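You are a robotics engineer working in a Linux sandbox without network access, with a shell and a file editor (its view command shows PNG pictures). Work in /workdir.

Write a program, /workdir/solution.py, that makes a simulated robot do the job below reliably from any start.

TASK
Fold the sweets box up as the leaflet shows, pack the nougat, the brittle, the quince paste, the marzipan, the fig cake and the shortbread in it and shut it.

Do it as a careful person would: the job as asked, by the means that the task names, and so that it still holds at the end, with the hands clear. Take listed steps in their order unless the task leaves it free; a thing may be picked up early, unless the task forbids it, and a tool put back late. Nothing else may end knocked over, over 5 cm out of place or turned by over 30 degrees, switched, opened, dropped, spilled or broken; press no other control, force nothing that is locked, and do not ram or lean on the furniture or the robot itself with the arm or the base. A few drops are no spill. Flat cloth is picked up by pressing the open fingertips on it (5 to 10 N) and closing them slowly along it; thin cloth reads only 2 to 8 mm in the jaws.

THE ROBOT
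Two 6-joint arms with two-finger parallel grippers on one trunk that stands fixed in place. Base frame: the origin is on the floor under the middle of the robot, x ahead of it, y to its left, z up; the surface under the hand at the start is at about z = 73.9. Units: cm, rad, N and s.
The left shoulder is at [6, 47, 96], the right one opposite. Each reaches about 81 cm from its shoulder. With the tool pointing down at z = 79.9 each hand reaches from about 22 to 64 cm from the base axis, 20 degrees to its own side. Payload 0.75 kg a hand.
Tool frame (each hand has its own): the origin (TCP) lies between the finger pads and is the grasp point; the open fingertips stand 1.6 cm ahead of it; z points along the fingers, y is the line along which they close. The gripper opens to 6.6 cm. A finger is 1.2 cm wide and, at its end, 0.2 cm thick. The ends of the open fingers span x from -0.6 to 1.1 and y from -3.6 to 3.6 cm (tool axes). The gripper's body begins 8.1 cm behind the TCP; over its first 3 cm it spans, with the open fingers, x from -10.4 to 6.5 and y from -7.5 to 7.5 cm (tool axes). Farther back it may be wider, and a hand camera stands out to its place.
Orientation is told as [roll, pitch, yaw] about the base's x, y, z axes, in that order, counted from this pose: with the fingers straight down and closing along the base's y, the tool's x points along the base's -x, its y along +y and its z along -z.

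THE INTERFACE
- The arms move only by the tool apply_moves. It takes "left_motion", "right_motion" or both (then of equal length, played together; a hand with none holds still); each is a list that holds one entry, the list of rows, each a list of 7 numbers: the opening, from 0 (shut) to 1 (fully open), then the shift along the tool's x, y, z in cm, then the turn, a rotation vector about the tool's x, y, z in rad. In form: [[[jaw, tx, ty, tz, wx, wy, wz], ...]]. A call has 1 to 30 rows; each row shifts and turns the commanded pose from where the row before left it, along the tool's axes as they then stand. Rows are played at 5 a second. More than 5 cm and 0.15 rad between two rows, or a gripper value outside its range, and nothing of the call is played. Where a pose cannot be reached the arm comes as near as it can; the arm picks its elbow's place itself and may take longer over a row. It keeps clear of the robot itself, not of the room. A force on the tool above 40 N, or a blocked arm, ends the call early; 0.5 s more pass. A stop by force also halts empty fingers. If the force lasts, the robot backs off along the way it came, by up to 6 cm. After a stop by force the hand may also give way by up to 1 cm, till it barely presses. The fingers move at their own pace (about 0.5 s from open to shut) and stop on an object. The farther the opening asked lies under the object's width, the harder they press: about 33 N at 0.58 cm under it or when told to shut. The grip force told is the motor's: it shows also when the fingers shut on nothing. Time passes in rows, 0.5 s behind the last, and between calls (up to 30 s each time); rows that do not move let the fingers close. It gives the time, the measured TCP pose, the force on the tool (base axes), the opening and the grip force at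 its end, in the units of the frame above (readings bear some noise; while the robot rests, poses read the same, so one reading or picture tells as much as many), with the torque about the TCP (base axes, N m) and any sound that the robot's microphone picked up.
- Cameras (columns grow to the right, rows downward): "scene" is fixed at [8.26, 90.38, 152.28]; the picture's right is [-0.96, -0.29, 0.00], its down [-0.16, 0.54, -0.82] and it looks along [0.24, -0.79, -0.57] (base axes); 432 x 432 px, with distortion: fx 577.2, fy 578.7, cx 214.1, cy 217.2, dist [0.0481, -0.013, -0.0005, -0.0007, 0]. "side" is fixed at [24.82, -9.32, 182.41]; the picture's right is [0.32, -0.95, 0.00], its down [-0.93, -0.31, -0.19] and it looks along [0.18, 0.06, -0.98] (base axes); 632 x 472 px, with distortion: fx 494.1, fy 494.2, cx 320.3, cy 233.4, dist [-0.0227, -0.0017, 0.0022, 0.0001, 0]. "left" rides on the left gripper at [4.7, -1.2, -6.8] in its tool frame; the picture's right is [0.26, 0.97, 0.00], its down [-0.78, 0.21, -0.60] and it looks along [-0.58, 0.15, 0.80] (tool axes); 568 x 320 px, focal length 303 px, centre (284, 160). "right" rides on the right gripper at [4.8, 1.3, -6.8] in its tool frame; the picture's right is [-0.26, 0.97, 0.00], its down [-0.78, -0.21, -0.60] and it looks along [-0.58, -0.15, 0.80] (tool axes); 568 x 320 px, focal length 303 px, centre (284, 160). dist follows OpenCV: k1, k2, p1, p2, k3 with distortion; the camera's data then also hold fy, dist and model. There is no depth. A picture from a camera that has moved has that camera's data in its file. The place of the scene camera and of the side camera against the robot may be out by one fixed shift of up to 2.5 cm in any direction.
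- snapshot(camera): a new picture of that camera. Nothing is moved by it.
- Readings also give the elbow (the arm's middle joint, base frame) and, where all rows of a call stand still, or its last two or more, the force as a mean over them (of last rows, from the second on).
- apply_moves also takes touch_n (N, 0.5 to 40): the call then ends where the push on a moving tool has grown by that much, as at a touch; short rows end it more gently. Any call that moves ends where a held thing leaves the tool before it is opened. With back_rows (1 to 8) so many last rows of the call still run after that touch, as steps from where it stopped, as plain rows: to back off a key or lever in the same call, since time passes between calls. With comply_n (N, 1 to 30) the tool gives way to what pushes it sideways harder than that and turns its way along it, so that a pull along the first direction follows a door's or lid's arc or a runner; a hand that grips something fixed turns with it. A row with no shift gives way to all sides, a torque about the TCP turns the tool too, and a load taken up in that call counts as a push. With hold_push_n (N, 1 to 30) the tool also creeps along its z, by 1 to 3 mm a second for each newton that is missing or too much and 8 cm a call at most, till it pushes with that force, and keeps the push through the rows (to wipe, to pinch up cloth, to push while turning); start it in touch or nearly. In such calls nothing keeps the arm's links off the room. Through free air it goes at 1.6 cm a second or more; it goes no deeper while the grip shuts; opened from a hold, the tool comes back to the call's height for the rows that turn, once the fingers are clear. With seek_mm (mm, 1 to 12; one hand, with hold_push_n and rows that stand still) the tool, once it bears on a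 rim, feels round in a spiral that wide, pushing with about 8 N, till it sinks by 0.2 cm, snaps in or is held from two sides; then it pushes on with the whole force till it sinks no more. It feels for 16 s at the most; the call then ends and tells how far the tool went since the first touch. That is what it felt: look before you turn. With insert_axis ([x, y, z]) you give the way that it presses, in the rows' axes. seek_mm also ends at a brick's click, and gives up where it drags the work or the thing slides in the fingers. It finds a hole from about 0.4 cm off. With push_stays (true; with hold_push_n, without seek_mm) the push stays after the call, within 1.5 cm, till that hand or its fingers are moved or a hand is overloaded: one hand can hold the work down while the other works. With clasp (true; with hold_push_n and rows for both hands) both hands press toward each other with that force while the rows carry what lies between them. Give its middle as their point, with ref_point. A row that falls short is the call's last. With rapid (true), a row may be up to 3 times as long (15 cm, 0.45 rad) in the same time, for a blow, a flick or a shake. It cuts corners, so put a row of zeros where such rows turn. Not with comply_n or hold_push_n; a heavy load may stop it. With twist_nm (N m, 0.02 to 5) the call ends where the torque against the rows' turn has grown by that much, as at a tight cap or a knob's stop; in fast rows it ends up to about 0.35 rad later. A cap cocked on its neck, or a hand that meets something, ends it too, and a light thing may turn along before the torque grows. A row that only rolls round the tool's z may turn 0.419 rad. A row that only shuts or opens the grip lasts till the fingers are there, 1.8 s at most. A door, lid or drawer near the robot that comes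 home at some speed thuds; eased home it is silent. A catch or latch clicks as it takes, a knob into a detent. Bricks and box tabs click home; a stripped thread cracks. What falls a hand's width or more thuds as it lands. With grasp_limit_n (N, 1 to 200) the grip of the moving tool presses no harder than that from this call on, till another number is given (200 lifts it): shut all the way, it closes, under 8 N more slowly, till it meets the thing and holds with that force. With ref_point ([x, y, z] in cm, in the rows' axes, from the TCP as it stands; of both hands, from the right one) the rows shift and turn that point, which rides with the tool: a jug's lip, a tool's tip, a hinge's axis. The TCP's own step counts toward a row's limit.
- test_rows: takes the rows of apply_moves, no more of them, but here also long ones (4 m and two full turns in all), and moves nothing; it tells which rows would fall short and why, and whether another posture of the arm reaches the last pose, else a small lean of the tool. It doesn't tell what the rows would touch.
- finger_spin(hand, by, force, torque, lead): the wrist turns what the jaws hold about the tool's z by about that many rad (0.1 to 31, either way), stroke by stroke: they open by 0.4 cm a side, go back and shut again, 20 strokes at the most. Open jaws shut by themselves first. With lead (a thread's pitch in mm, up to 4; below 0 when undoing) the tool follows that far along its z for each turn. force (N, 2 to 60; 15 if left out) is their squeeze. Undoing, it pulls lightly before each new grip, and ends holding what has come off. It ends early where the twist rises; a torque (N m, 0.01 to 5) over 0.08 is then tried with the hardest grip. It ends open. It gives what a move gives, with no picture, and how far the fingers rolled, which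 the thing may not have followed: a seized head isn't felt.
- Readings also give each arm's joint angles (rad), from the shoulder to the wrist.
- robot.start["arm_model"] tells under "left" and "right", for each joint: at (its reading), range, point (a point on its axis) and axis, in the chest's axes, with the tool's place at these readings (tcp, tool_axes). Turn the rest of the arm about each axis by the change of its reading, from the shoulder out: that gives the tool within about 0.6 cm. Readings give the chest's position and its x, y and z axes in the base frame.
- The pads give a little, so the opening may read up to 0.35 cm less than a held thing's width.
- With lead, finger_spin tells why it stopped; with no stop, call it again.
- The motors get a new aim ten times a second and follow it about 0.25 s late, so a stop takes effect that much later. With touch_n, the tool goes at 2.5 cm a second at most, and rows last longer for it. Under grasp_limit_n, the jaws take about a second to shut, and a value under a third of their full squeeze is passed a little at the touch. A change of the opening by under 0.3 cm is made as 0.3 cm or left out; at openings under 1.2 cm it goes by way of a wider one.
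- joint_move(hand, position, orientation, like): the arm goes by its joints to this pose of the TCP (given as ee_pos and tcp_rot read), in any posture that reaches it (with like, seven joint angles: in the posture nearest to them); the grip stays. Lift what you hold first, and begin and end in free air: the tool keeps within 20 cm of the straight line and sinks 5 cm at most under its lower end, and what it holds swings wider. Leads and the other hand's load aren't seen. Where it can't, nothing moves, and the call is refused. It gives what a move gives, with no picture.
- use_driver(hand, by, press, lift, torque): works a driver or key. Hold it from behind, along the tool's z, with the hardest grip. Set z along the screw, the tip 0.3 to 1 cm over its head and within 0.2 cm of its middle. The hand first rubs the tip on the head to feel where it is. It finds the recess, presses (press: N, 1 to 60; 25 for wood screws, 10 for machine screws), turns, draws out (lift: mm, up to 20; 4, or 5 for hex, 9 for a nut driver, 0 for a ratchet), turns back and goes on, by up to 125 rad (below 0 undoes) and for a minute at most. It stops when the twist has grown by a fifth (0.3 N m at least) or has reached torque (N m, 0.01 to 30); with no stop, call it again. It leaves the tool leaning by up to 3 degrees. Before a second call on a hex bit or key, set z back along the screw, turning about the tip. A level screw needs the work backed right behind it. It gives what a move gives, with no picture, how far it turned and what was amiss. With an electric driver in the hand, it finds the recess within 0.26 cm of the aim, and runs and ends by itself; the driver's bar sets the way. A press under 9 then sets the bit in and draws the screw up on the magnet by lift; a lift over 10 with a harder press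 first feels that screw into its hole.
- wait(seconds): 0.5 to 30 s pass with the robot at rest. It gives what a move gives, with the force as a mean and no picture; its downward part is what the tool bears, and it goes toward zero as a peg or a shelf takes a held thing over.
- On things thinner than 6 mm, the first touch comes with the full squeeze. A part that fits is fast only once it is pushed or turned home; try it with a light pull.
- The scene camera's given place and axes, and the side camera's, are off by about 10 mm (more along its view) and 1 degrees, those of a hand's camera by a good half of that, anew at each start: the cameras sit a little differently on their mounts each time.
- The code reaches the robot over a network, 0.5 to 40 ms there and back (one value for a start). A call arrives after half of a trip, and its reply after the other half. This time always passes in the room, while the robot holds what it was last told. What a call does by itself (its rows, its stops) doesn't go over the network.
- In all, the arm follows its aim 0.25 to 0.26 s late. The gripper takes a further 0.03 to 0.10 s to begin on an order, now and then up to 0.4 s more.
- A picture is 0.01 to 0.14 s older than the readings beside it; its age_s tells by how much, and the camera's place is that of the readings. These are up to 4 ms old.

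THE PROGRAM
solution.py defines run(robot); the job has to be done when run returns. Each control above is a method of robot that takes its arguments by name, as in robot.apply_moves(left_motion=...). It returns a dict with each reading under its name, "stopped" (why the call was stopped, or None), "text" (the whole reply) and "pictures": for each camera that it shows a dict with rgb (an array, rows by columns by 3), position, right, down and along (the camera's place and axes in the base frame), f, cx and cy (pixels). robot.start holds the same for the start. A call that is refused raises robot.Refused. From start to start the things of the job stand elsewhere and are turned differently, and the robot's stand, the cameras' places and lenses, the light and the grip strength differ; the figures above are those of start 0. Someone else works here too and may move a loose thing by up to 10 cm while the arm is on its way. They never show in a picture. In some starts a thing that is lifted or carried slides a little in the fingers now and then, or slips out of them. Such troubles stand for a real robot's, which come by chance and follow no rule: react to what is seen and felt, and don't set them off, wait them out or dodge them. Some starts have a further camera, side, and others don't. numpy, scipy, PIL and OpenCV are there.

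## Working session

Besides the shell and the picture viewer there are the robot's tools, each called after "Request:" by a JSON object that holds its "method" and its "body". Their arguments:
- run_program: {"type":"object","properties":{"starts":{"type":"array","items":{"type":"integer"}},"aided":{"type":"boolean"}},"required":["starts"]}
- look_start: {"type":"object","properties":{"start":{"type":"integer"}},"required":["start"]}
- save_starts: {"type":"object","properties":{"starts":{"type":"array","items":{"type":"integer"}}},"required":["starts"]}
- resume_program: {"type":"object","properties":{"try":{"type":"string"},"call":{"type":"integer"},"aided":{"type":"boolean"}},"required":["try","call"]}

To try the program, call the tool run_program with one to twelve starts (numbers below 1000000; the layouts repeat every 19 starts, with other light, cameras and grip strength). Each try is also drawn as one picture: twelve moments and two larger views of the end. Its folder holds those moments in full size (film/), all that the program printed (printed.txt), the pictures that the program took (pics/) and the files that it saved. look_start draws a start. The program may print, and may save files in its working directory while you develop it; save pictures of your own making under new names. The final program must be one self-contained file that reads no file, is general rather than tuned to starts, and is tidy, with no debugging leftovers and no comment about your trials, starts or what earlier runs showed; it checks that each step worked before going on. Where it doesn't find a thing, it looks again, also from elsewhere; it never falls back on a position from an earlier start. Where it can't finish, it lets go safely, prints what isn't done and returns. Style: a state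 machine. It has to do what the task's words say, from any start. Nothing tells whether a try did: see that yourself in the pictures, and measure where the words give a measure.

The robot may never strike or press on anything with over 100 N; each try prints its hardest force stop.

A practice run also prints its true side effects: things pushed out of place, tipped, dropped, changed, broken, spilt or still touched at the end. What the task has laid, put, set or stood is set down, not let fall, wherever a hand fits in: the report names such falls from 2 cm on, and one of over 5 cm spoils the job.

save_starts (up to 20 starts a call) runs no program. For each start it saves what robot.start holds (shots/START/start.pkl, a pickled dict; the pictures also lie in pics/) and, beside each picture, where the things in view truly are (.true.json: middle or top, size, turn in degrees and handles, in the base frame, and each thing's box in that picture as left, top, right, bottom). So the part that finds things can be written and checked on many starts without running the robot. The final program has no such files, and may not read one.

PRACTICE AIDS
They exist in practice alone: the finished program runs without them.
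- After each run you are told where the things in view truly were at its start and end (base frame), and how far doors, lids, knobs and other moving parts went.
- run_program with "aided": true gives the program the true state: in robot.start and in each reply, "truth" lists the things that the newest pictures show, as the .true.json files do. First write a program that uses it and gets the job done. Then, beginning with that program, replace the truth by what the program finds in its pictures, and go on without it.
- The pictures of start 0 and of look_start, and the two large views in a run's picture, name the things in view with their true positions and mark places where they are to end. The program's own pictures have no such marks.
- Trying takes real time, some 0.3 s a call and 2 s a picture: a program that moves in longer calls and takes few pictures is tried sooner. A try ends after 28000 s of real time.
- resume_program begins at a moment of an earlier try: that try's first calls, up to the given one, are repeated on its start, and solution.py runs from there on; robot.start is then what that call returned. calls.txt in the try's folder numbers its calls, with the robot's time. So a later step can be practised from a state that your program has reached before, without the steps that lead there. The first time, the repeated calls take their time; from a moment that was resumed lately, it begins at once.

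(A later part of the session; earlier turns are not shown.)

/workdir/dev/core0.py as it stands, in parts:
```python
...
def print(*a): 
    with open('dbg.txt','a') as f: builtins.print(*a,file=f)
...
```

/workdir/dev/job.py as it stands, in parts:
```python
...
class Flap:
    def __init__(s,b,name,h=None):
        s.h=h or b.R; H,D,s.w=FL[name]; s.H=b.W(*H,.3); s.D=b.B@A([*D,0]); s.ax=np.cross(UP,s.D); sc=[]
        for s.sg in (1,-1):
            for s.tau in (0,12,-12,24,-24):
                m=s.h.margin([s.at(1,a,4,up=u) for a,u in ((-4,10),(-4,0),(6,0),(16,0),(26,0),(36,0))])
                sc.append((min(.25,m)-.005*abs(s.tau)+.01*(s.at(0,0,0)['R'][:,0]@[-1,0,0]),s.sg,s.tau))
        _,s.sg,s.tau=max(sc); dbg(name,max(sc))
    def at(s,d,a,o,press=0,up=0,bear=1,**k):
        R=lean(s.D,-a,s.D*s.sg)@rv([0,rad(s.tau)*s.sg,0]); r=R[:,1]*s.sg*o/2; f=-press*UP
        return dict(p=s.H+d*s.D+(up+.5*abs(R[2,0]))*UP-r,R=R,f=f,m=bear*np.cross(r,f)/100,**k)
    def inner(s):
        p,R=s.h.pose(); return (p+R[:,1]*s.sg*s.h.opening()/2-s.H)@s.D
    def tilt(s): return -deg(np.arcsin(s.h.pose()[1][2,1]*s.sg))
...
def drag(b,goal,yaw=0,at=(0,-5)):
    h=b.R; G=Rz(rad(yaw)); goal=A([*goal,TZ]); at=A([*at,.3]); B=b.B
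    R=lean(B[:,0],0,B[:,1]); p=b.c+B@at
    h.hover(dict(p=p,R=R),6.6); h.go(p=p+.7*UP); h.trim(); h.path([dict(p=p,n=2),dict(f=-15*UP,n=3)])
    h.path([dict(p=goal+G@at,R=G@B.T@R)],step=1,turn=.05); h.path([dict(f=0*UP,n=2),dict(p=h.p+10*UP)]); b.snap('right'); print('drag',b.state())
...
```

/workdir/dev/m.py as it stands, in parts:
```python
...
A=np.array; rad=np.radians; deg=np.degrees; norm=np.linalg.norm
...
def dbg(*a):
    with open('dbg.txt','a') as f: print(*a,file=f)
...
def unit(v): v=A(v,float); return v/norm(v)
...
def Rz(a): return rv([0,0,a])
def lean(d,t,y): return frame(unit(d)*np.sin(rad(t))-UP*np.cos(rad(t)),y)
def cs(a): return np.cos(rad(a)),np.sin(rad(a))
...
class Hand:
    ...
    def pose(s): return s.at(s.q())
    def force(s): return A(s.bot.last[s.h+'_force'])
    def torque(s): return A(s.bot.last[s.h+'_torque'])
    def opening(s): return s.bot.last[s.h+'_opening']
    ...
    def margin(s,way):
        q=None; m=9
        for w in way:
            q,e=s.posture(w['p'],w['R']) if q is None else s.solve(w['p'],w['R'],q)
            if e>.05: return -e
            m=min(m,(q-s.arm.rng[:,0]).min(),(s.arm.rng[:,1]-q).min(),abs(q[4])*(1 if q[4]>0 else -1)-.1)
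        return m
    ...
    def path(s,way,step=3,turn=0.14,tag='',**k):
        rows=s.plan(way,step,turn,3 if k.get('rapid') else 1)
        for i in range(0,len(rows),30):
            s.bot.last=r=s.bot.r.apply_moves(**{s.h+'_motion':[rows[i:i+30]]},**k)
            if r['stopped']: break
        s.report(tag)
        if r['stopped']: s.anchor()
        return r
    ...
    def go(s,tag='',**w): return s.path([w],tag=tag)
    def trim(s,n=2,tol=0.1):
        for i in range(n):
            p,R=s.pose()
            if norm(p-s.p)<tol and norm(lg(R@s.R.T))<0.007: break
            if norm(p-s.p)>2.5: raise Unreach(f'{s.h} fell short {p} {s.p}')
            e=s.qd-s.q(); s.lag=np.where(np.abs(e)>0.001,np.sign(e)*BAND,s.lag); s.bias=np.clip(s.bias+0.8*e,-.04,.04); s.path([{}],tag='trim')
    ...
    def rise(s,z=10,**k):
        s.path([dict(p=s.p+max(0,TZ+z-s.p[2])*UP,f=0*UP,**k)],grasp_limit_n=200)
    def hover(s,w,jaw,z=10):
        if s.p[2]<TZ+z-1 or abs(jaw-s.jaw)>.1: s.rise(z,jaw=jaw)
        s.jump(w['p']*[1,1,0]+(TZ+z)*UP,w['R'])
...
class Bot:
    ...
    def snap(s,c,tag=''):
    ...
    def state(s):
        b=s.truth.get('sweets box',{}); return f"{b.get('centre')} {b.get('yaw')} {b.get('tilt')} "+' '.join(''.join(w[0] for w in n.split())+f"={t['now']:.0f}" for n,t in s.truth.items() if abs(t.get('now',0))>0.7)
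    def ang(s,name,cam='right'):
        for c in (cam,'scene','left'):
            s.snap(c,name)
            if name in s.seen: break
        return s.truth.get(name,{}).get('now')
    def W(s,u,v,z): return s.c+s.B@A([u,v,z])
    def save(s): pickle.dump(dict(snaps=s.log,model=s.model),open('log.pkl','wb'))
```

Request:
{"method": "run_program", "body": {"starts": [17,14], "aided": true}}

```text
start 17: the program ran to its end; ended at 182 s after 174 calls; force stops 4, the hardest at 52 N; side effects: none; picture: runs/033_start17/film.png
truly, at the start (base frame, cm): sweets box middle [41.2, -15.1, 74.0], turned -179.0 degrees; nougat middle [28.4, 10.8, 74.8], turned 5.0 degrees; sweets box inside top [41.2, -15.3, 74.2], turned -179.0 degrees; brittle middle [29.3, 21.3, 74.8], turned -24.0 degrees; quince paste middle [39.0, 9.9, 74.8], turned -4.0 degrees; marzipan middle [40.4, 23.0, 74.8], turned -30.0 degrees; fig cake middle [56.7, 9.2, 74.8], turned 20.0 degrees; shortbread middle [48.5, 11.5, 74.8], turned 36.0 degrees; sweets box inner wall middle [40.9, 3.0, 74.0], turned to 0.0 degrees (shut 90.0, open 0.0); sweets box right side middle [28.6, -15.4, 74.0], turned to 0.0 degrees (shut 90.0, open 0.0); sweets box wall top middle [40.9, 0.3, 74.0], turned to -0.0 degrees (shut 90.0, open 0.0); sweets box right front ear middle [28.4, -2.6, 74.0], turned to -0.0 degrees (shut 90.0, open 0.0); sweets box front wall middle [41.0, -2.5, 74.0], turned to -0.0 degrees (shut 90.0, open 0.0); sweets box right back ear middle [28.8, -27.9, 74.0], turned to 0.0 degrees (shut 90.0, open 0.0); sweets box back wall middle [41.4, -27.8, 74.0], turned to -0.0 degrees (shut 90.0, open 0.0); sweets box left side middle [53.8, -14.9, 74.0], turned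 to 0.0 degrees (shut 90.0, open 0.0)
truly, at the end (base frame, cm): sweets box middle [40.6, -22.3, 74.1], turned -179.0 degrees; nougat middle [28.4, 10.8, 74.8], turned 5.0 degrees; sweets box inside top [40.6, -22.5, 74.2], turned -179.0 degrees; brittle middle [29.3, 21.3, 74.8], turned -24.0 degrees; quince paste middle [39.0, 9.9, 74.8], turned -4.0 degrees; marzipan middle [40.4, 23.0, 74.8], turned -30.0 degrees; fig cake middle [56.7, 9.2, 74.8], turned 20.0 degrees; shortbread middle [48.5, 11.5, 74.8], turned 36.0 degrees; sweets box inner wall middle [40.4, -4.1, 74.1], turned to 0.4 degrees (shut 90.0, open 0.0); sweets box wall top middle [40.4, -6.9, 74.1], turned to -0.1 degrees (shut 90.0, open 0.0); sweets box front wall middle [40.4, -9.7, 74.1], turned to -0.1 degrees (shut 90.0, open 0.0); sweets box left front ear middle [53.0, -9.4, 74.1], turned to 0.0 degrees (shut 90.0, open 0.0); sweets box right front ear middle [27.8, -9.7, 74.1], turned to 0.0 degrees (shut 90.0, open 0.0); sweets box left side middle [53.2, -22.2, 74.1], turned to 0.3 degrees (shut 90.0, open 0.0); sweets box right side middle [27.9, -22.4, 74.1], turned to 0.0 degrees (shut 90.0, open 0.0); sweets box back wall middle [40.7, -34.9, 74.0], turned to 0.0 degrees (shut 90.0, open 0.0)
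truly, parts that move: sweets box inner wall turns from 90 (shut) to 0 (open) degrees: 0 at the start, 0 to 2.7 on the way, 0.4 at the end; sweets box right side turns from 90 (shut) to 0 (open) degrees: 0 at the start, 0 to 1 on the way, 0 at the end; sweets box wall top turns from 90 (shut) to 0 (open) degrees: -0 at the start, -0.1 to 0.3 on the way, -0.1 at the end; sweets box right front ear turns from 90 (shut) to 0 (open) degrees: -0 at the start, -0 to 0.1 on the way, 0 at the end; sweets box front wall turns from 90 (shut) to 0 (open) degrees: -0 at the start, -0.1 to 0.1 on the way, -0.1 at the end; sweets box right back ear turns from 90 (shut) to 0 (open) degrees: 0 at the start, 0 to 0.1 on the way, 0 at the end; sweets box back wall turns from 90 (shut) to 0 (open) degrees: -0 at the start, -0.1 to -0 on the way, 0 at the end; sweets box left side turns from 90 (shut) to 0 (open) degrees: 0 at the start, 0 to 0.9 on the way, 0.3 at the end
drag [40.5, -19.9, 74.1] -179.0 0 
right side 0 (-2.3, -0.99, 24) (5.74, 16, 0.9, -0.03, -0.84) (-2, 5.31, 2, 0.6, 1, 0) ): the force on the to -> 0.8 [ 0.4 -0.1]
right side 0 (-2.6, -0.33, 27) (5.57, 17, 0.6, 0.13, -0.88) (8, 0.0, 1, -2.0, 0, 15)  -> 0.0 [-0.2  0.1]
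left side 0 (-2.0, -1.0, 25) (6.16, 15, 1.2, 0.09, -0.66) (7, 1.52, 1, -0.4, 0, 15)  -> 0.0 [-1.1 -0.1]
drag [40.4, -20.7, 74.1] -180.0 0 
left side 0 (-3.7, 0.59, 29) (4.58, 17, 0.2, -0.51, -0.32) -> 0.3 [-0.8  0. ]
right lid wing 12 (-2.2, 0.25, 33) (6.38, 0, 1.9, 0.38, -0.26) (8, 4.54, 15, 0.6, 13, 25) (31, 0.74, 0, 0.0, 4, 2) -> 3.8 [0.6 0.2]
right lid wing 12 (-3.4, 1.29, 40) (6.54, 0, 1.9, 0.5, 0.46) (8, 4.43, 14, 0.6, 15, 25) (21, 3.42, 8, -0.0, 9, 0) ): the force on the to -> 6.8 [0.7 0.1]
left lid wing -12 (-2.3, -0.08, 32) (6.43, 15, 2.2, 0.11, -0.75) (7, 0.18, 0, 0.1, 1, 12)  -> 1.3 [-0.3  0. ]
left lid wing -12 (-2.9, 0.9, 32) (5.71, 14, 1.5, 0.1, -0.55) (7, 1.07, 3, 0.1, 1, 19)  -> 1.1 [-0.4  0.1]
lid flap 0 (-1.9, -1.25, 31) (5.95, 16, 1.9, -0.12, -0.87) (8, 0.08, 0, -0.8, 1, 2)  -> 0.0 [0.2 0.4]
lid flap 0 (-2.8, -0.06, 31) (6.05, 16, 1.9, -0.03, -0.98) (8, 0.86, 0, -0.3, 1, 3)  -> 0.0 [0.3 1.2]
drag [40.6, -21.0, 74.1] 180.0 0 llw=1 rlw=7
inner wall 0 (-1.6, -1.01, 23) (4.51, 13, -0.3, -0.53, -0.31) -> 0.6 [ 0.  -0.8]
inner wall 0 (-2.4, -0.96, 26) (4.43, 17, -0.5, -0.39, -0.43) -> 0.4 [ 0.  -0.5]

start 14: the program ran to its end; ended at 186 s after 187 calls; force stops 0; side effects: none; picture: runs/033_start14/film.png
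truly, at the start (base frame, cm): sweets box middle [40.3, -16.4, 74.0], turned -177.0 degrees; nougat middle [33.1, 10.0, 74.8], turned -15.0 degrees; sweets box inside top [40.3, -16.6, 74.2], turned -177.0 degrees; brittle middle [40.0, 17.1, 74.8], turned -15.0 degrees; quince paste middle [55.3, 8.4, 74.8], turned 10.0 degrees; marzipan middle [50.1, 16.4, 74.8], turned 10.0 degrees; fig cake middle [59.5, 15.9, 74.8], turned -5.0 degrees; shortbread middle [61.7, 25.7, 74.8], turned 34.0 degrees; sweets box front wall middle [39.7, -3.8, 74.0], turned to -0.0 degrees (shut 90.0, open 0.0); sweets box right front ear middle [27.1, -4.3, 74.0], turned to -0.0 degrees (shut 90.0, open 0.0); sweets box wall top middle [39.6, -1.0, 74.0], turned to -0.0 degrees (shut 90.0, open 0.0); sweets box inner wall middle [39.4, 1.7, 74.0], turned to 0.0 degrees (shut 90.0, open 0.0); sweets box right side middle [27.7, -17.1, 74.0], turned to 0.0 degrees (shut 90.0, open 0.0); sweets box left front ear middle [52.3, -3.1, 74.0], turned to -0.0 degrees (shut 90.0, open 0.0); sweets box left side middle [52.9, -15.8, 74.0], turned to 0.0 degrees (shut 90.0, open 0.0); sweets box back wall middle [40.9, -29.0, 74.0], turned to -0.0 degrees (shut 90.0, open 0.0)
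truly, at the end (base frame, cm): sweets box middle [41.5, -22.5, 74.1], turned -171.0 degrees; nougat middle [33.1, 10.0, 74.8], turned -15.0 degrees; sweets box inside top [41.5, -22.7, 74.2], turned -171.0 degrees; brittle middle [40.0, 17.1, 74.8], turned -15.0 degrees; quince paste middle [55.3, 8.4, 74.8], turned 10.0 degrees; marzipan middle [50.1, 16.4, 74.8], turned 10.0 degrees; fig cake middle [59.5, 15.9, 74.8], turned -5.0 degrees; shortbread middle [61.7, 25.7, 74.8], turned 34.0 degrees; sweets box inner wall middle [38.7, -4.6, 74.5], turned to 11.2 degrees (shut 90.0, open 0.0); sweets box wall top middle [39.1, -7.3, 74.0], turned to 0.0 degrees (shut 90.0, open 0.0); sweets box front wall middle [39.6, -10.0, 74.1], turned to -0.1 degrees (shut 90.0, open 0.0); sweets box left front ear middle [52.0, -8.0, 74.1], turned to 0.1 degrees (shut 90.0, open 0.0); sweets box right front ear middle [27.1, -11.9, 74.5], turned to -0.0 degrees (shut 90.0, open 0.0); sweets box left side middle [54.0, -20.6, 74.1], turned to 0.0 degrees (shut 90.0, open 0.0); sweets box right side middle [29.1, -24.5, 74.5], turned to 10.3 degrees (shut 90.0, open 0.0); sweets box back wall middle [43.4, -35.0, 74.1], turned to 0.0 degrees (shut 90.0, open 0.0)
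truly, parts that move: sweets box front wall turns from 90 (shut) to 0 (open) degrees: -0 at the start, -0.1 to 0.1 on the way, -0.1 at the end; sweets box right front ear turns from 90 (shut) to 0 (open) degrees: -0 at the start, -0 to -0 on the way, -0 at the end; sweets box wall top turns from 90 (shut) to 0 (open) degrees: -0 at the start, -0.4 to 8.4 on the way, 0 at the end; sweets box inner wall turns from 90 (shut) to 0 (open) degrees: 0 at the start, 0 to 34.6 on the way, 11.2 at the end; sweets box right side turns from 90 (shut) to 0 (open) degrees: 0 at the start, 0 to 12.8 on the way, 10.3 at the end; sweets box left front ear turns from 90 (shut) to 0 (open) degrees: -0 at the start, -0 to 0.1 on the way, 0.1 at the end; sweets box left side turns from 90 (shut) to 0 (open) degrees: 0 at the start, 0 to 0.9 on the way, 0 at the end; sweets box back wall turns from 90 (shut) to 0 (open) degrees: -0 at the start, -0.1 to -0 on the way, 0 at the end
drag [40.6, -20.3, 74.0] -177.0 0 
right side 0 (-2.3, -1.07, 28) (6.21, 16, 1.3, 0.03, -0.87) (8, 5.91, 21, 1.1, 13, 26) (31, 1.08, 0, -0.1, 11, 7) -> 10.3 [1.8 0.4]
drag [41.2, -21.1, 74.1] -178.0 0 rs=10
left side 0 (-1.2, -0.84, 25) (3.53, 3, -0.5, -0.88, -0.05) -> -0.0 [-0.7 -0.1]
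left side 0 (-2.5, -1.07, 29) (5.81, 16, 0.8, 0.07, -0.63) (8, 2.2, 1, -0.5, 0, 17)  -> 0.0 [-1.  0.]
drag [40.0, -21.2, 74.0] -179.0 0 rs=10
right lid wing 0 (-2.2, 0.41, 25) (5.93, 16, 1.7, 0.11, -0.9) (8, 5.45, 21, 1.3, 14, 26) (32, 0.4, 0, -0.4, 13, 1) -> 10.4 [-1.5  0.9]
drag [39.9, -21.2, 74.1] -173.0 0 rs=10 rlw=10
left lid wing -12 (-2.3, -1.16, 31) (5.11, 9, 1.0, -0.02, -0.3) (7, 0.0, 13, -0.6, 0, 10)  -> 0.0 [-0.9 -0.2]
drag [40.0, -21.5, 74.0] -176.0 0 rs=10 rlw=10
left lid wing -12 (-2.9, 0.7, 28) (5.99, 16, 1.6, 0.27, -0.48) (7, 0.86, 1, -0.1, 1, 13)  -> 1.1 [-0.2  0.2]
lid flap 0 (-1.4, -1.28, 32) (5.85, 16, 2.0, -0.3, -0.96) (8, 1.63, 1, 0.6, 1, 7)  -> 0.6 [0.1 0.2]
lid flap 0 (-2.3, -0.86, 23) (5.57, 16, 1.7, -0.3, -0.79) (8, 2.36, 0, 0.4, 0, 3)  -> 0.3 [-0.1  0.7]
inner wall 0 (-2.4, 0.19, 29) (6.21, 16, 0.8, 0.09, -0.76) (8, 4.85, 13, -0.2, 8, 16) (31, 4.43, 21, 0.3, 25, 12) -> 5.5 [ 0.8 -1.1]
drag [40.6, -21.5, 74.1] -175.0 0 iw=6 rs=10 llw=1 rlw=10
inner wall 0 (-2.4, -0.08, 28) (6.04, 15, 0.6, 0.17, -0.52) (8, 4.24, 15, -0.6, 17, 14) (31, 3.63, 17, -0.1, 35, 13) -> 11.2 [ 0.9 -1. ]
```

```bash
cd /workdir && python3 - <<'E'
s=open('dev/job.py').read()
s=s.replace("def at(s,d,a,o,press=0,up=0,bear=1,**k):","def at(s,d,a,o,press=0,up=0,bear=1,push=0,**k):").replace("f=-press*UP\n","f=-press*UP+push*s.D\n")
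s+='''
def crack5(b,name,P=18,dl=0,G=11,G2=18,push=6):
    F=Flap(b,name); h=F.h; w=F.w; op=6.6; d=op-w-.35; l=-deg(.27/op)+dl; out=[]; c=b.c
    h.hover(F.at(d,l,op),op); h.path([F.at(d,l,op,up=1.5)]); h.trim(); h.path([F.at(d,l,op,up=.5)]); h.trim(1)
    h.path([F.at(d,l,op,n=2),F.at(d,l,op,P,bear=.6,n=3)]); tq=lambda:round(h.torque()@F.ax,2); ff=lambda:round(b.last['right_finger_force']); out.append((round(F.tilt(),1),tq(),round(h.force()[2])))
    h.path([F.at(d+.5,l,op-.4,P,bear=.8,push=push,jaw=0,n=5),dict(n=3)],grasp_limit_n=G); o=h.opening(); b.snap('right'); d1=F.inner(); out.append((o,ff(),round(d1-d,1),round((b.c-c)@F.D,1),tq()))
    a0=l; d+=.5
    for a1 in (8,36):
        if o<w: break
        n=int(np.ceil((a1-a0)/(3 if a1<20 else 5)))
        r=h.path([F.at(d+.03*(a-l),a,o-.3*a/45,np.interp(a,[10,35],[P,.8*P]),push=push) for a in np.linspace(a0,a1,n+1)[1:]],turn=.149,grasp_limit_n=G2)
        an=b.ang(name); out.append((round(F.tilt()),h.opening(),ff(),round((b.c-c)@F.D,1),round(an),round(h.force()[2]))); a0=a1
        if r['stopped'] or an<2: out.append((r['stopped'] or '')[28:50]); break
    a=F.tilt(); d=F.inner(); o=h.opening(); h.jaw=o
    h.path([F.at(d,a,o,8),F.at(d,a,min(6.6,o+.8),2,jaw=min(6.6,o+.8))],grasp_limit_n=200)
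    h.rise(jaw=6.6)
    a=b.ang(name); print(name,F.tau,*out,'->',a); return a
'''
open('dev/job.py','w').write(s)
E
cat > solution.py <<'E'
import sys; sys.path.insert(0,'/workdir/dev')
from job import *
def run(robot):
    b=Bot(robot,17 if abs(robot.start['right_ee_pos'][0]-pickle.load(open('/workdir/shots/17/start.pkl','rb'))['right_ee_pos'][0])<.2 else 14); b.snap('scene'); b.snap('right')
    try:
        for name in ('right side','left side','right lid wing','left lid wing','lid flap','inner wall'):
            for k in range(2):
                if norm(b.c[:2]-[41,-21])>2.2 or b.c[0]<39.7 or abs(b.B[1,0])>.1: drag(b,(41,-22))
                if crack5(b,name,dl=-1.*k)>6: break
    finally: b.snap('scene'); b.save()
E
```

```text
(no output)
```

Request:
{"method": "run_program", "body": {"starts": [17,14], "aided": true}}

```text
start 17: the program ran to its end; ended at 251 s after 241 calls; force stops 1, the hardest at 43 N; side effects: none; picture: runs/034_start17/film.png
truly, at the start (base frame, cm): sweets box middle [41.2, -15.1, 74.0], turned -179.0 degrees; nougat middle [28.4, 10.8, 74.8], turned 5.0 degrees; sweets box inside top [41.2, -15.3, 74.2], turned -179.0 degrees; brittle middle [29.3, 21.3, 74.8], turned -24.0 degrees; quince paste middle [39.0, 9.9, 74.8], turned -4.0 degrees; marzipan middle [40.4, 23.0, 74.8], turned -30.0 degrees; fig cake middle [56.7, 9.2, 74.8], turned 20.0 degrees; shortbread middle [48.5, 11.5, 74.8], turned 36.0 degrees; sweets box inner wall middle [40.9, 3.0, 74.0], turned to 0.0 degrees (shut 90.0, open 0.0); sweets box right side middle [28.6, -15.4, 74.0], turned to 0.0 degrees (shut 90.0, open 0.0); sweets box wall top middle [40.9, 0.3, 74.0], turned to -0.0 degrees (shut 90.0, open 0.0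); sweets box right front ear middle [28.4, -2.6, 74.0], turned to -0.0 degrees (shut 90.0, open 0.0); sweets box front wall middle [41.0, -2.5, 74.0], turned to -0.0 degrees (shut 90.0, open 0.0); sweets box right back ear middle [28.8, -27.9, 74.0], turned to 0.0 degrees (shut 90.0, open 0.0); sweets box back wall middle [41.4, -27.8, 74.0], turned to -0.0 degrees (shut 90.0, open 0.0); sweets box left side middle [53.8, -14.9, 74.0], turned to 0.0 degrees (shut 90.0, open 0.0)
truly, at the end (base frame, cm): sweets box middle [42.0, -23.9, 74.1], turned 175.0 degrees; nougat middle [28.4, 10.8, 74.8], turned 5.0 degrees; sweets box inside top [42.0, -24.1, 74.2], turned 175.0 degrees; brittle middle [29.3, 21.3, 74.8], turned -24.0 degrees; quince paste middle [39.0, 9.9, 74.8], turned -4.0 degrees; marzipan middle [40.4, 23.0, 74.8], turned -30.0 degrees; fig cake middle [56.7, 9.2, 74.8], turned 20.0 degrees; shortbread middle [48.5, 11.5, 74.8], turned 36.0 degrees; sweets box inner wall middle [43.6, -5.8, 74.1], turned to -0.1 degrees (shut 90.0, open 0.0); sweets box wall top middle [43.3, -8.5, 74.1], turned to 0.0 degrees (shut 90.0, open 0.0); sweets box front wall middle [43.1, -11.3, 74.1], turned to 0.0 degrees (shut 90.0, open 0.0); sweets box left front ear middle [55.6, -12.3, 74.1], turned to 0.1 degrees (shut 90.0, open 0.0); sweets box right front ear middle [30.5, -10.1, 74.1], turned to 0.1 degrees (shut 90.0, open 0.0); sweets box left side middle [54.5, -25.0, 74.1], turned to 0.0 degrees (shut 90.0, open 0.0); sweets box right side middle [29.4, -22.8, 74.1], turned to 0.0 degrees (shut 90.0, open 0.0); sweets box back wall middle [40.9, -36.5, 74.0], turned to -0.0 degrees (shut 90.0, open 0.0)
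truly, parts that move: sweets box inner wall turns from 90 (shut) to 0 (open) degrees: 0 at the start, -0.1 to 0.1 on the way, -0.1 at the end; sweets box right side turns from 90 (shut) to 0 (open) degrees: 0 at the start, 0 to 0.1 on the way, 0 at the end; sweets box wall top turns from 90 (shut) to 0 (open) degrees: -0 at the start, -0.1 to 0.2 on the way, 0 at the end; sweets box right front ear turns from 90 (shut) to 0 (open) degrees: -0 at the start, -0 to 0.1 on the way, 0.1 at the end; sweets box front wall turns from 90 (shut) to 0 (open) degrees: -0 at the start, -0 to 0.1 on the way, 0 at the end; sweets box right back ear turns from 90 (shut) to 0 (open) degrees: 0 at the start, 0 to 0.1 on the way, 0.1 at the end; sweets box back wall turns from 90 (shut) to 0 (open) degrees: -0 at the start, -0.1 to 0.1 on the way, -0 at the end; sweets box left side turns from 90 (shut) to 0 (open) degrees: 0 at the start, 0 to 0 on the way, 0 at the end
drag [40.5, -20.1, 74.1] -179.0 0 
right side 0 (-2.2, -0.85, 20) (5.6, 10, 0.4, 1.0, -0.34) (5, 3.26, 0, 2.5, 0, 9)  -> 0.0
drag [41.5, -21.2, 74.1] -177.0 0 
right side 0 (-3.0, 0.54, 22) (5.65, 10, -0.3, 0.2, 0.09) (5, 1.79, 0, 2.1, 0, 11)  -> 0.0
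drag [41.6, -21.9, 74.1] -176.0 0 
left side 12 (-2.4, 0.19, 27) (3.23, 6, 0.2, 3.1, -0.05) -> 0.0
drag [39.8, -21.3, 74.0] -177.0 0 
left side 0 (-2.6, 0.58, 23) (4.59, 4, -0.1, 1.6, 0.49) -> 0.0
drag [40.0, -21.2, 74.1] -178.0 0 
right lid wing 12 (-2.1, -0.5, 24) (6.53, 0, 0.4, 0.2, 0.0) (7, 5.63, 15, 1.0, 12, 19) (32, 1.34, 0, 1.3, 0, 2)  -> 0.1
right lid wing 0 (-3.8, 0.57, 22) (5.31, 10, -0.4, 0.2, -0.11) (7, 4.94, 13, 1.6, 11, 24) (32, 0.0, 14, 1.7, 0, 2)  -> 0.1
drag [41.7, -21.9, 74.0] -174.0 0 
left lid wing -12 (-2.2, -0.01, 25) (4.34, 7, 0.3, 2.0, -0.02) (5, 0.94, 1, 3.9, 0, 21)  -> 0.0
drag [39.8, -21.7, 74.1] -176.0 0 
left lid wing -12 (-3.3, 0.72, 29) (3.22, 4, -0.3, 1.5, 0.03) -> 0.0
drag [40.2, -21.4, 74.0] -179.0 0 
lid flap 0 (-1.6, -1.09, 29) (5.34, 8, 0.5, 1.3, 0.06) (5, 2.83, 0, 3.7, 0, 8)  -> 0.3
drag [40.8, -20.3, 74.0] 179.0 0 
lid flap 0 (-2.8, 0.67, 28) (4.7, 5, -0.6, 0.9, 0.43) (5, 3.5, 15, 4.3, 9, 12) (30, 3.49, 15, 5.1, 33, 33) -> 8.4
drag [41.9, -19.9, 74.0] 175.0 0 lf=8
inner wall 0 (-1.8, -0.99, 23) (4.51, 4, 0.0, 1.9, 0.55) -> 0.0
inner wall 0 (-2.4, -0.89, 23) (4.56, 4, -0.0, 1.7, 0.51) -> -0.1

start 14: the program ran to its end; ended at 226 s after 223 calls; force stops 2, the hardest at 41 N; side effects: none; picture: runs/034_start14/film.png
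truly, at the start (base frame, cm): sweets box middle [40.3, -16.4, 74.0], turned -177.0 degrees; nougat middle [33.1, 10.0, 74.8], turned -15.0 degrees; sweets box inside top [40.3, -16.6, 74.2], turned -177.0 degrees; brittle middle [40.0, 17.1, 74.8], turned -15.0 degrees; quince paste middle [55.3, 8.4, 74.8], turned 10.0 degrees; marzipan middle [50.1, 16.4, 74.8], turned 10.0 degrees; fig cake middle [59.5, 15.9, 74.8], turned -5.0 degrees; shortbread middle [61.7, 25.7, 74.8], turned 34.0 degrees; sweets box front wall middle [39.7, -3.8, 74.0], turned to -0.0 degrees (shut 90.0, open 0.0); sweets box right front ear middle [27.1, -4.3, 74.0], turned to -0.0 degrees (shut 90.0, open 0.0); sweets box wall top middle [39.6, -1.0, 74.0], turned to -0.0 degrees (shut 90.0, open 0.0); sweets box inner wall middle [39.4, 1.7, 74.0], turned to 0.0 degrees (shut 90.0, open 0.0); sweets box right side middle [27.7, -17.1, 74.0], turned to 0.0 degrees (shut 90.0, open 0.0); sweets box left front ear middle [52.3, -3.1, 74.0], turned to -0.0 degrees (shut 90.0, open 0.0); sweets box left side middle [52.9, -15.8, 74.0], turned to 0.0 degrees (shut 90.0, open 0.0); sweets box back wall middle [40.9, -29.0, 74.0], turned to -0.0 degrees (shut 90.0, open 0.0)
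truly, at the end (base frame, cm): sweets box middle [41.9, -25.6, 74.1], turned 179.0 degrees; nougat middle [33.1, 10.0, 74.8], turned -15.0 degrees; sweets box inside top [41.9, -25.7, 74.2], turned 179.0 degrees; brittle middle [40.0, 17.1, 74.8], turned -15.0 degrees; quince paste middle [55.3, 8.4, 74.8], turned 10.0 degrees; marzipan middle [50.1, 16.4, 74.8], turned 10.0 degrees; fig cake middle [59.5, 15.9, 74.8], turned -5.0 degrees; shortbread middle [61.7, 25.7, 74.8], turned 34.0 degrees; sweets box inner wall middle [42.2, -7.4, 74.1], turned to 0.5 degrees (shut 90.0, open 0.0); sweets box wall top middle [42.2, -10.1, 74.1], turned to -0.3 degrees (shut 90.0, open 0.0); sweets box front wall middle [42.1, -12.9, 74.1], turned to -0.0 degrees (shut 90.0, open 0.0); sweets box right front ear middle [29.5, -12.6, 74.1], turned to 0.0 degrees (shut 90.0, open 0.0); sweets box left front ear middle [54.7, -13.0, 74.1], turned to 0.0 degrees (shut 90.0, open 0.0); sweets box right side middle [29.3, -25.3, 74.1], turned to 0.1 degrees (shut 90.0, open 0.0); sweets box left side middle [54.5, -25.8, 74.1], turned to 0.3 degrees (shut 90.0, open 0.0); sweets box back wall middle [41.6, -38.2, 74.1], turned to 0.0 degrees (shut 90.0, open 0.0)
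truly, parts that move: sweets box front wall turns from 90 (shut) to 0 (open) degrees: -0 at the start, -0 to 0.2 on the way, -0 at the end; sweets box right front ear turns from 90 (shut) to 0 (open) degrees: -0 at the start, -0 to -0 on the way, 0 at the end; sweets box wall top turns from 90 (shut) to 0 (open) degrees: -0 at the start, -0.7 to 2.7 on the way, -0.3 at the end; sweets box inner wall turns from 90 (shut) to 0 (open) degrees: 0 at the start, -0.1 to 7.1 on the way, 0.5 at the end; sweets box right side turns from 90 (shut) to 0 (open) degrees: 0 at the start, 0 to 0.9 on the way, 0.1 at the end; sweets box left front ear turns from 90 (shut) to 0 (open) degrees: -0 at the start, -0 to -0 on the way, 0 at the end; sweets box left side turns from 90 (shut) to 0 (open) degrees: 0 at the start, 0 to 0.8 on the way, 0.3 at the end; sweets box back wall turns from 90 (shut) to 0 (open) degrees: -0 at the start, -0.1 to -0 on the way, 0 at the end
drag [40.6, -20.3, 74.0] -177.0 0 
right side 0 (-2.5, -0.93, 28) (6.12, 12, 0.3, 0.4, 0.44) (5, 2.6, 0, 1.8, 1, 13)  -> 0.9
drag [41.4, -21.3, 74.0] -177.0 0 rs=1
right side 0 (-3.0, 0.9, 31) (6.16, 0, -0.4, 0.1, -0.1) (5, 2.87, 0, 2.3, 0, 9)  -> 0.0
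drag [41.9, -21.7, 74.1] -176.0 0 
left side 0 (-2.0, -1.14, 27) (5.74, 10, 0.5, 1.0, -0.45) (5, 2.43, 2, 2.2, 1, 18)  -> 0.8
drag [40.0, -21.5, 74.1] -177.0 0 ls=1
left side 0 (-2.4, -0.84, 25) (4.67, 8, -0.1, 1.5, -0.23) -> 0.3
drag [40.0, -21.3, 74.1] -177.0 0 
right lid wing 0 (-2.3, -0.13, 20) (6.04, 10, 0.2, 0.3, -0.58) (7, 4.52, 0, 1.1, 0, 11)  -> 0.0
right lid wing 0 (-3.1, 0.75, 28) (5.95, 0, -0.4, 0.0, -0.3) (6, 2.34, 0, 0.9, 0, 3)  -> 0.0
left lid wing -12 (-2.0, -0.76, 22) (5.26, 8, 0.4, 1.9, -0.01) (5, 0.0, 21, 2.7, 0, 14)  -> 0.1
drag [40.3, -22.0, 74.1] -174.0 0 
left lid wing -12 (-2.9, 0.49, 27) (4.12, 8, -0.1, 2.2, 0.18) (5, 0.65, 1, 3.9, 0, 20)  -> 0.1
drag [40.0, -21.4, 74.1] -177.0 0 
lid flap 0 (-1.9, -1.27, 32) (4.85, 4, -0.1, 1.1, 0.4) (5, 3.69, 16, 4.0, 8, 13) (31, 3.69, 16, 4.8, 34, 29) -> 10.9
drag [41.8, -19.8, 74.1] 178.0 0 lf=11
inner wall 12 (-0.7, -0.99, 28) (6.02, 11, 0.8, 1.2, -0.09) (7, 4.6, 10, 2.6, 7, 12) (33, 0.0, 20, 3.8, 1, 1)  -> 0.7
drag [41.8, -23.4, 74.0] 179.0 0 lf=11
inner wall 0 (-2.6, 0.54, 27) (4.24, 4, -0.3, 2.0, 0.54) -> 0.5
```

```bash
cd /workdir
sed -n '28,48p' runs/031_start14/calls.txt | tr '\n' ';'; sed -n '37,41p' runs/031_start14/dbg.txt | cut -c1-120
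cat >> dev/job.py <<'E'
def compass(b,F,d,pts,P=18,hold=0,op=6.6,log=()):
    h=F.h; a,o=pts[0]; out=[]
    h.hover(F.at(d,a,o),o,z=12); h.path([F.at(d,a,o,up=6)]); h.trim(1); h.path([F.at(d,a,o,up=.6)]); h.trim(1)
    h.path([F.at(d,a,o,n=2),F.at(d,a,o,P,n=3)])
    for a1,o1 in pts[1:]:
        n=int(np.ceil(max(abs(a1-a)/7,1))) if abs(o1-o)<.3 else int(max(1,min(abs(o1-o)/.32,max(abs(a1-a)/6,abs(o1-o)/.5))))
        r=h.path([F.at(d,a+(a1-a)*t,o+(o1-o)*t,P,jaw=o+(o1-o)*t) for t in np.arange(1,n+1)/n],turn=.149); a,o=a1,o1
        an=b.ang(F.name); out.append((round(F.tilt()),h.opening(),round(b.last[h.h+'_finger_force']),round(F.inner(),1),round(an),round(h.force()[2]),round((b.c-F.c)@F.D,1)))
        if r['stopped']: out.append(r['stopped'][28:50]); break
    if hold: b.last=b.r.wait(seconds=hold)
    a=F.tilt(); d=F.inner(); o=h.opening(); h.jaw=o
    h.path([F.at(d,a,o,10)]+[F.at(d,a,j,10,jaw=j) for j in np.linspace(o,6.6,int((6.6-o)/.8)+2)[1:]]); h.path([F.at(d,a,6.6,n=2)]); h.rise(12)
    a=b.ang(F.name); print(F.name,*out,'->',a); return a
E
sed -i 's/s.h=h or b.R; H,D,s.w=FL\[name\];/s.h=h or b.R; s.name=name; s.c=b.c; H,D,s.w=FL[name];/' dev/job.py
cat > solution.py <<'E'
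import sys; sys.path.insert(0,'/workdir/dev')
from job import *
def run(robot):
    b=Bot(robot,14); b.snap('right'); b.snap('scene')
    try:
        N='right side'
        compass(b,Flap(b,N),1.2,[(2,6.6),(4,5.8),(25,5.3),(40,4.4)])
        a=b.ang(N); d=6.6-4.9*cs(a)[0]-.9
        compass(b,Flap(b,N),d,[(5,6.6),(12,4.4),(25,2.8),(42,1.8)])
        a=b.ang(N); d=6.6-4.9*cs(a)[0]-.8
        compass(b,Flap(b,N),d,[(5,6.6),(15,d+.5),(40,d),(42,2.4),(38,1.2)])
        a=b.ang(N); d=min(5.4,6.6-4.9*cs(a)[0]-.7)
        compass(b,Flap(b,N),d,[(8,6.6),(25,d+.5),(40,d-.5),(40,2.6),(25,1.4)],hold=5)
    finally: b.snap('scene'); b.save()
E
```

```text
28 26.4 s apply_moves;29 27.2 s apply_moves;30 33.9 s apply_moves;31 35.2 s apply_moves;32 35.2 s snapshot;33 36.3 s apply_moves;34 36.3 s snapshot;35 38.1 s apply_moves;36 38.1 s snapshot;37 38.8 s apply_moves;38 40.0 s apply_moves;39 40.9 s apply_moves;40 40.9 s snapshot;41 43.9 s joint_move;42 45.0 s apply_moves;43 45.8 s apply_moves;44 46.5 s apply_moves;45 47.2 s apply_moves;46 47.9 s apply_moves;47 49.4 s apply_moves;48 50.1 s apply_moves;     snap 6 right right side [39.8, -21.1, 74.0] -176.0 0 rs=43
 38.8 r  [ 27.7 -22.   76.1] e [0.2 0.  0.3] [-1.   0.2  5.3] F [-4. -3.  3.] j 5.32 0.0 stopped in row 2 (right hand): 
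 40.0 r  [ 28.1 -21.7  84.3] e [0.5 0.4 0.4] [ 0.4 -0.5 -0.1] F [ 1.  0. -3.] j 5.32 0.0 
 40.9 r  [ 28.1 -21.6  84.3] e [0.4 0.4 0.4] [ 0.4 -0.6 -0.1] F [ 1. -0. -3.] j 6.59 0.1 
     snap 7 right right side [39.8, -21.1, 74.1] -176.0 0 rs=16
```

```bash
cd /workdir && python3 - <<'E'
s=open('dev/job.py').read()
s=s.replace("""    a=F.tilt(); d=F.inner(); o=h.opening(); h.jaw=o
    h.path([F.at(d,a,o,10)]+[F.at(d,a,j,10,jaw=j) for j in np.linspace(o,6.6,int((6.6-o)/.8)+2)[1:]]); h.path""","""    a=F.tilt(); d=F.inner()
    for i in range(3):
        o=h.opening(); h.jaw=o
        if not h.path([F.at(d,a,j,8,jaw=j) for j in np.linspace(o,6.6,int(abs(6.6-o)/.8)+2)[1:]])['stopped']: break
    h.path""")
open('dev/job.py','w').write(s)
E
```

```text
(no output)
```

Request:
{"method": "resume_program", "body": {"try": "031_start14", "call": 40, "aided": true}}

```text
start 14: the program ran to its end; ended at 93 s after 62 calls; force stops 5, the hardest at 51 N; side effects: none; picture: runs/035_start14/film.png
truly, at the start (base frame, cm): sweets box middle [40.3, -16.4, 74.0], turned -177.0 degrees; nougat middle [33.1, 10.0, 74.8], turned -15.0 degrees; sweets box inside top [40.3, -16.6, 74.2], turned -177.0 degrees; brittle middle [40.0, 17.1, 74.8], turned -15.0 degrees; quince paste middle [55.3, 8.4, 74.8], turned 10.0 degrees; marzipan middle [50.1, 16.4, 74.8], turned 10.0 degrees; fig cake middle [59.5, 15.9, 74.8], turned -5.0 degrees; shortbread middle [61.7, 25.7, 74.8], turned 34.0 degrees; sweets box front wall middle [39.7, -3.8, 74.0], turned to -0.0 degrees (shut 90.0, open 0.0); sweets box right front ear middle [27.1, -4.3, 74.0], turned to -0.0 degrees (shut 90.0, open 0.0); sweets box wall top middle [39.6, -1.0, 74.0], turned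 to -0.0 degrees (shut 90.0, open 0.0); sweets box inner wall middle [39.4, 1.7, 74.0], turned to 0.0 degrees (shut 90.0, open 0.0); sweets box right side middle [27.7, -17.1, 74.0], turned to 0.0 degrees (shut 90.0, open 0.0); sweets box left front ear middle [52.3, -3.1, 74.0], turned to -0.0 degrees (shut 90.0, open 0.0); sweets box left side middle [52.9, -15.8, 74.0], turned to 0.0 degrees (shut 90.0, open 0.0); sweets box back wall middle [40.9, -29.0, 74.0], turned to -0.0 degrees (shut 90.0, open 0.0)
truly, at the end (base frame, cm): sweets box middle [43.7, -20.5, 74.1], turned -176.0 degrees; nougat middle [33.1, 10.0, 74.8], turned -15.0 degrees; sweets box inside top [43.7, -20.7, 74.2], turned -176.0 degrees; brittle middle [40.0, 17.1, 74.8], turned -15.0 degrees; quince paste middle [55.3, 8.4, 74.8], turned 10.0 degrees; marzipan middle [50.1, 16.4, 74.8], turned 10.0 degrees; fig cake middle [59.5, 15.9, 74.8], turned -5.0 degrees; shortbread middle [61.7, 25.7, 74.8], turned 34.0 degrees; sweets box right side middle [31.3, -21.5, 74.9], turned to 20.7 degrees (shut 90.0, open 0.0); sweets box right back ear middle [32.3, -34.0, 74.9], turned to 0.0 degrees (shut 90.0, open 0.0); sweets box right front ear middle [30.3, -8.7, 74.9], turned to -0.0 degrees (shut 90.0, open 0.0); sweets box back wall middle [44.7, -33.1, 74.0], turned to -0.0 degrees (shut 90.0, open 0.0); sweets box front wall middle [42.8, -7.9, 74.1], turned to 0.2 degrees (shut 90.0, open 0.0); sweets box wall top middle [42.6, -5.1, 74.1], turned to -0.0 degrees (shut 90.0, open 0.0); sweets box inner wall middle [42.3, -2.4, 74.1], turned to -0.0 degrees (shut 90.0, open 0.0); sweets box right lid wing middle [34.0, -46.4, 74.1], turned to 0.1 degrees (shut 90.0, open 0.0)
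truly, parts that move: sweets box front wall turns from 90 (shut) to 0 (open) degrees: -0 at the start, -0 to 0.3 on the way, 0.2 at the end; sweets box right front ear turns from 90 (shut) to 0 (open) degrees: -0 at the start, -0 to -0 on the way, -0 at the end; sweets box wall top turns from 90 (shut) to 0 (open) degrees: -0 at the start, -0 to -0 on the way, -0 at the end; sweets box inner wall turns from 90 (shut) to 0 (open) degrees: 0 at the start, 0 to 0 on the way, -0 at the end; sweets box right side turns from 90 (shut) to 0 (open) degrees: 0 at the start, 0 to 43.2 on the way, 20.7 at the end; sweets box left front ear turns from 90 (shut) to 0 (open) degrees: -0 at the start, -0 to -0 on the way, -0 at the end; sweets box left side turns from 90 (shut) to 0 (open) degrees: 0 at the start, 0 to 0 on the way, 0 at the end; sweets box back wall turns from 90 (shut) to 0 (open) degrees: -0 at the start, -0 to 0.2 on the way, -0 at the end
right side (4, 6.1, 8, 1.4, 19, 23, 0.0) (23, 5.36, 1, 1.1, 41, 31, 0.1) (31, 4.54, 4, 0.7, 43, 6, 0.8) ): the force on the to -> 20.1
right side (12, 4.9, 15, 0.4, 28, 33, 0.2) (12, 4.79, 0, 0.3, 21, 1, 0.4) ): the force on the to -> 21.0
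right side (10, 3.82, 12, 0.2, 32, 9, 0.7) ): the force on the to -> 20.2
right side (14, 5.4, 0, 1.1, 21, 1, 1.2) ): the force on the to -> 20.7
```

```bash
cd /workdir
cp dev/job.py dev/job_old.py && cat > dev/job.py <<'E'
from m import *
def drag(b,goal,at=(0,-5),P=12):
    h=b.R; at=A([*at,.3]); B=b.B; R=lean(B[:,0],0,B[:,1]); p=b.c+B@at; d=A([*(A(goal)-b.c[:2]),0])
    h.hover(dict(p=p,R=R),6.6); h.go(p=p+.7*UP); h.trim(1); h.path([dict(p=p,n=2),dict(f=-P*UP,n=2),dict(f=-P*UP+.33*P*unit(d)),dict(p=p+d),dict(n=2)],step=1.5)
    h.path([dict(f=-P*UP),dict(f=0*UP,n=2),dict(p=h.p+10*UP)]); b.snap('right'); print('drag',b.state())
def pin(b,u,v,P=20,tilt=12,h=None):
    h=h or b.R; R=lean(b.B[:,1],tilt,b.B[:,0]); R=max((R,R@Rz(np.pi)),key=lambda R:min(.3,h.margin([dict(p=b.W(u,v,.3),R=R)]))+.01*R[:,0]@b.B[:,1]); p=b.W(u,v,.3+.5*cs(tilt)[1])
    h.hover(dict(p=p,R=R),6.6); h.go(p=p+.7*UP); h.trim(1); h.path([dict(p=p,n=2),dict(f=-P*UP,n=3)])
class Blade:
    def __init__(s,h,P,pts,lam=50,prefer=(1,0,0)):
        s.h=h; s.P=unit(P); s.n=s.P*cs(lam)[0]+UP*cs(lam)[1]; sc=[]
        for sg in (1,-1):
            s.R=lean(s.P,lam,s.n*sg); sc.append((min(.25,h.margin([s.at(p) for p in pts]))-.01*s.R[:,0]@prefer,sg))
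        s.R=lean(s.P,lam,s.n*max(sc)[1]); dbg('blade',sc)
    def at(s,t,f=0*UP,**k):
        r=-3.47*s.n; return dict(p=A(t,float)-r,R=s.R,f=f,m=np.cross(r,f)/100,**k)
    def tip(s): p,R=s.h.pose(); return p-3.47*R[:,1]*np.sign(R[:,1]@s.n)
def loc(b,p): return (b.B.T@(p-b.c)).round(1)
def lift_ear(b,sd,yaw=0,N=5,top=35):
    h=b.L; U=sd*12.8; V=b.B[:,1]; nm=('right','left')[sd>0]+' front ear'; P=Rz(rad(yaw))@-V
    K=Blade(h,P,[b.W(U,17,8),b.W(U,17,0),b.W(U,8.5,0),b.W(sd*11,8.5,4)]); out=[]
    h.hover(K.at(b.W(U,16.5,0)),6.6,z=10); h.path([K.at(b.W(U,16.5,1.5))]); h.trim(); h.path([K.at(b.W(U,16.4,0),n=2),K.at(b.W(U,16.4,0),-4*UP,n=2)]); out.append(loc(b,K.tip()))
    h.path([K.at(b.W(U,15.77,0),-3*UP-2*V,n=2),K.at(b.W(U,15.77,0),-2*UP-N*V,n=3)]); out.append(loc(b,K.tip())); b.snap('left')
    for rng in ((0,15),(15,top)):
        h.path([K.at(b.W(U,9.85+5.92*cs(a)[0],5.92*cs(a)[1]),-N*(V*cs(a)[0]+UP*cs(a)[1])+.7*UP) for a in np.arange(rng[0],rng[1]+1,5)]); out.append((loc(b,K.tip()),b.ang(nm,'left')))
    h.path([K.at(b.W(U,17.5,3),n=3)]); a=b.ang(nm,'left'); print(nm,*out,'->',a,b.state()); return K,a
def lift_side(b,K,sd,top=70):
    h=b.L; V=b.B[:,1]; nm=('right','left')[sd>0]+' side'; U=sd*13.8; out=[]
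    h.path([K.at(b.W(U,16.8,1))]); h.trim(1); h.path([K.at(b.W(U,16.8,0),n=2),K.at(b.W(U,16.8,0),-3*UP,n=2)]); out.append(loc(b,K.tip()))
    for v,f in ((13,3),(10,4),(8.7,6)):
        h.path([K.at(b.W(U,v,0),-2*UP-f*V)],step=.8); out.append((loc(b,K.tip()),b.ang(nm,'left'),b.truth.get(nm.split()[0]+' front ear',{}).get('now')))
    for rng in ((10,40),(50,top)):
        h.path([K.at(b.W(sd*(10.15+3.6*cs(a)[0]+.5*cs(a)[1]),8.5,3.6*cs(a)[1]-.8*cs(a)[0]),-3*V+min(8,.2*a)*(UP*cs(a)[0]-sd*b.B[:,0]*cs(a)[1])) for a in np.arange(rng[0],rng[1]+1,10)]); out.append((loc(b,K.tip()),b.ang(nm,'left')))
    h.path([K.at(b.W(sd*16.5,9,2.5),n=4),K.at(b.W(sd*16.5,18,6))]); a=b.ang(nm,'left'); print(nm,*out,'->',a,b.state())
E
cat > solution.py <<'E'
import sys; sys.path.insert(0,'/workdir/dev')
from job import *
def run(robot):
    b=Bot(robot,17 if abs(robot.start['right_ee_pos'][0]-pickle.load(open('/workdir/shots/17/start.pkl','rb'))['right_ee_pos'][0])<.2 else 14); b.snap('scene'); b.snap('right')
    try:
        for sd,goal,yaw in ((-1,(43.5,-19),-8),(1,(38,-16),15)):
            drag(b,goal); pin(b,sd*1.5,1); b.snap('right')
            for N in (5,8):
                K,a=lift_ear(b,sd,yaw,N)
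                if a>3: lift_side(b,K,sd); break
            b.R.rise(12)
    finally: b.snap('scene'); b.save()
E
```

```text
(no output)
```

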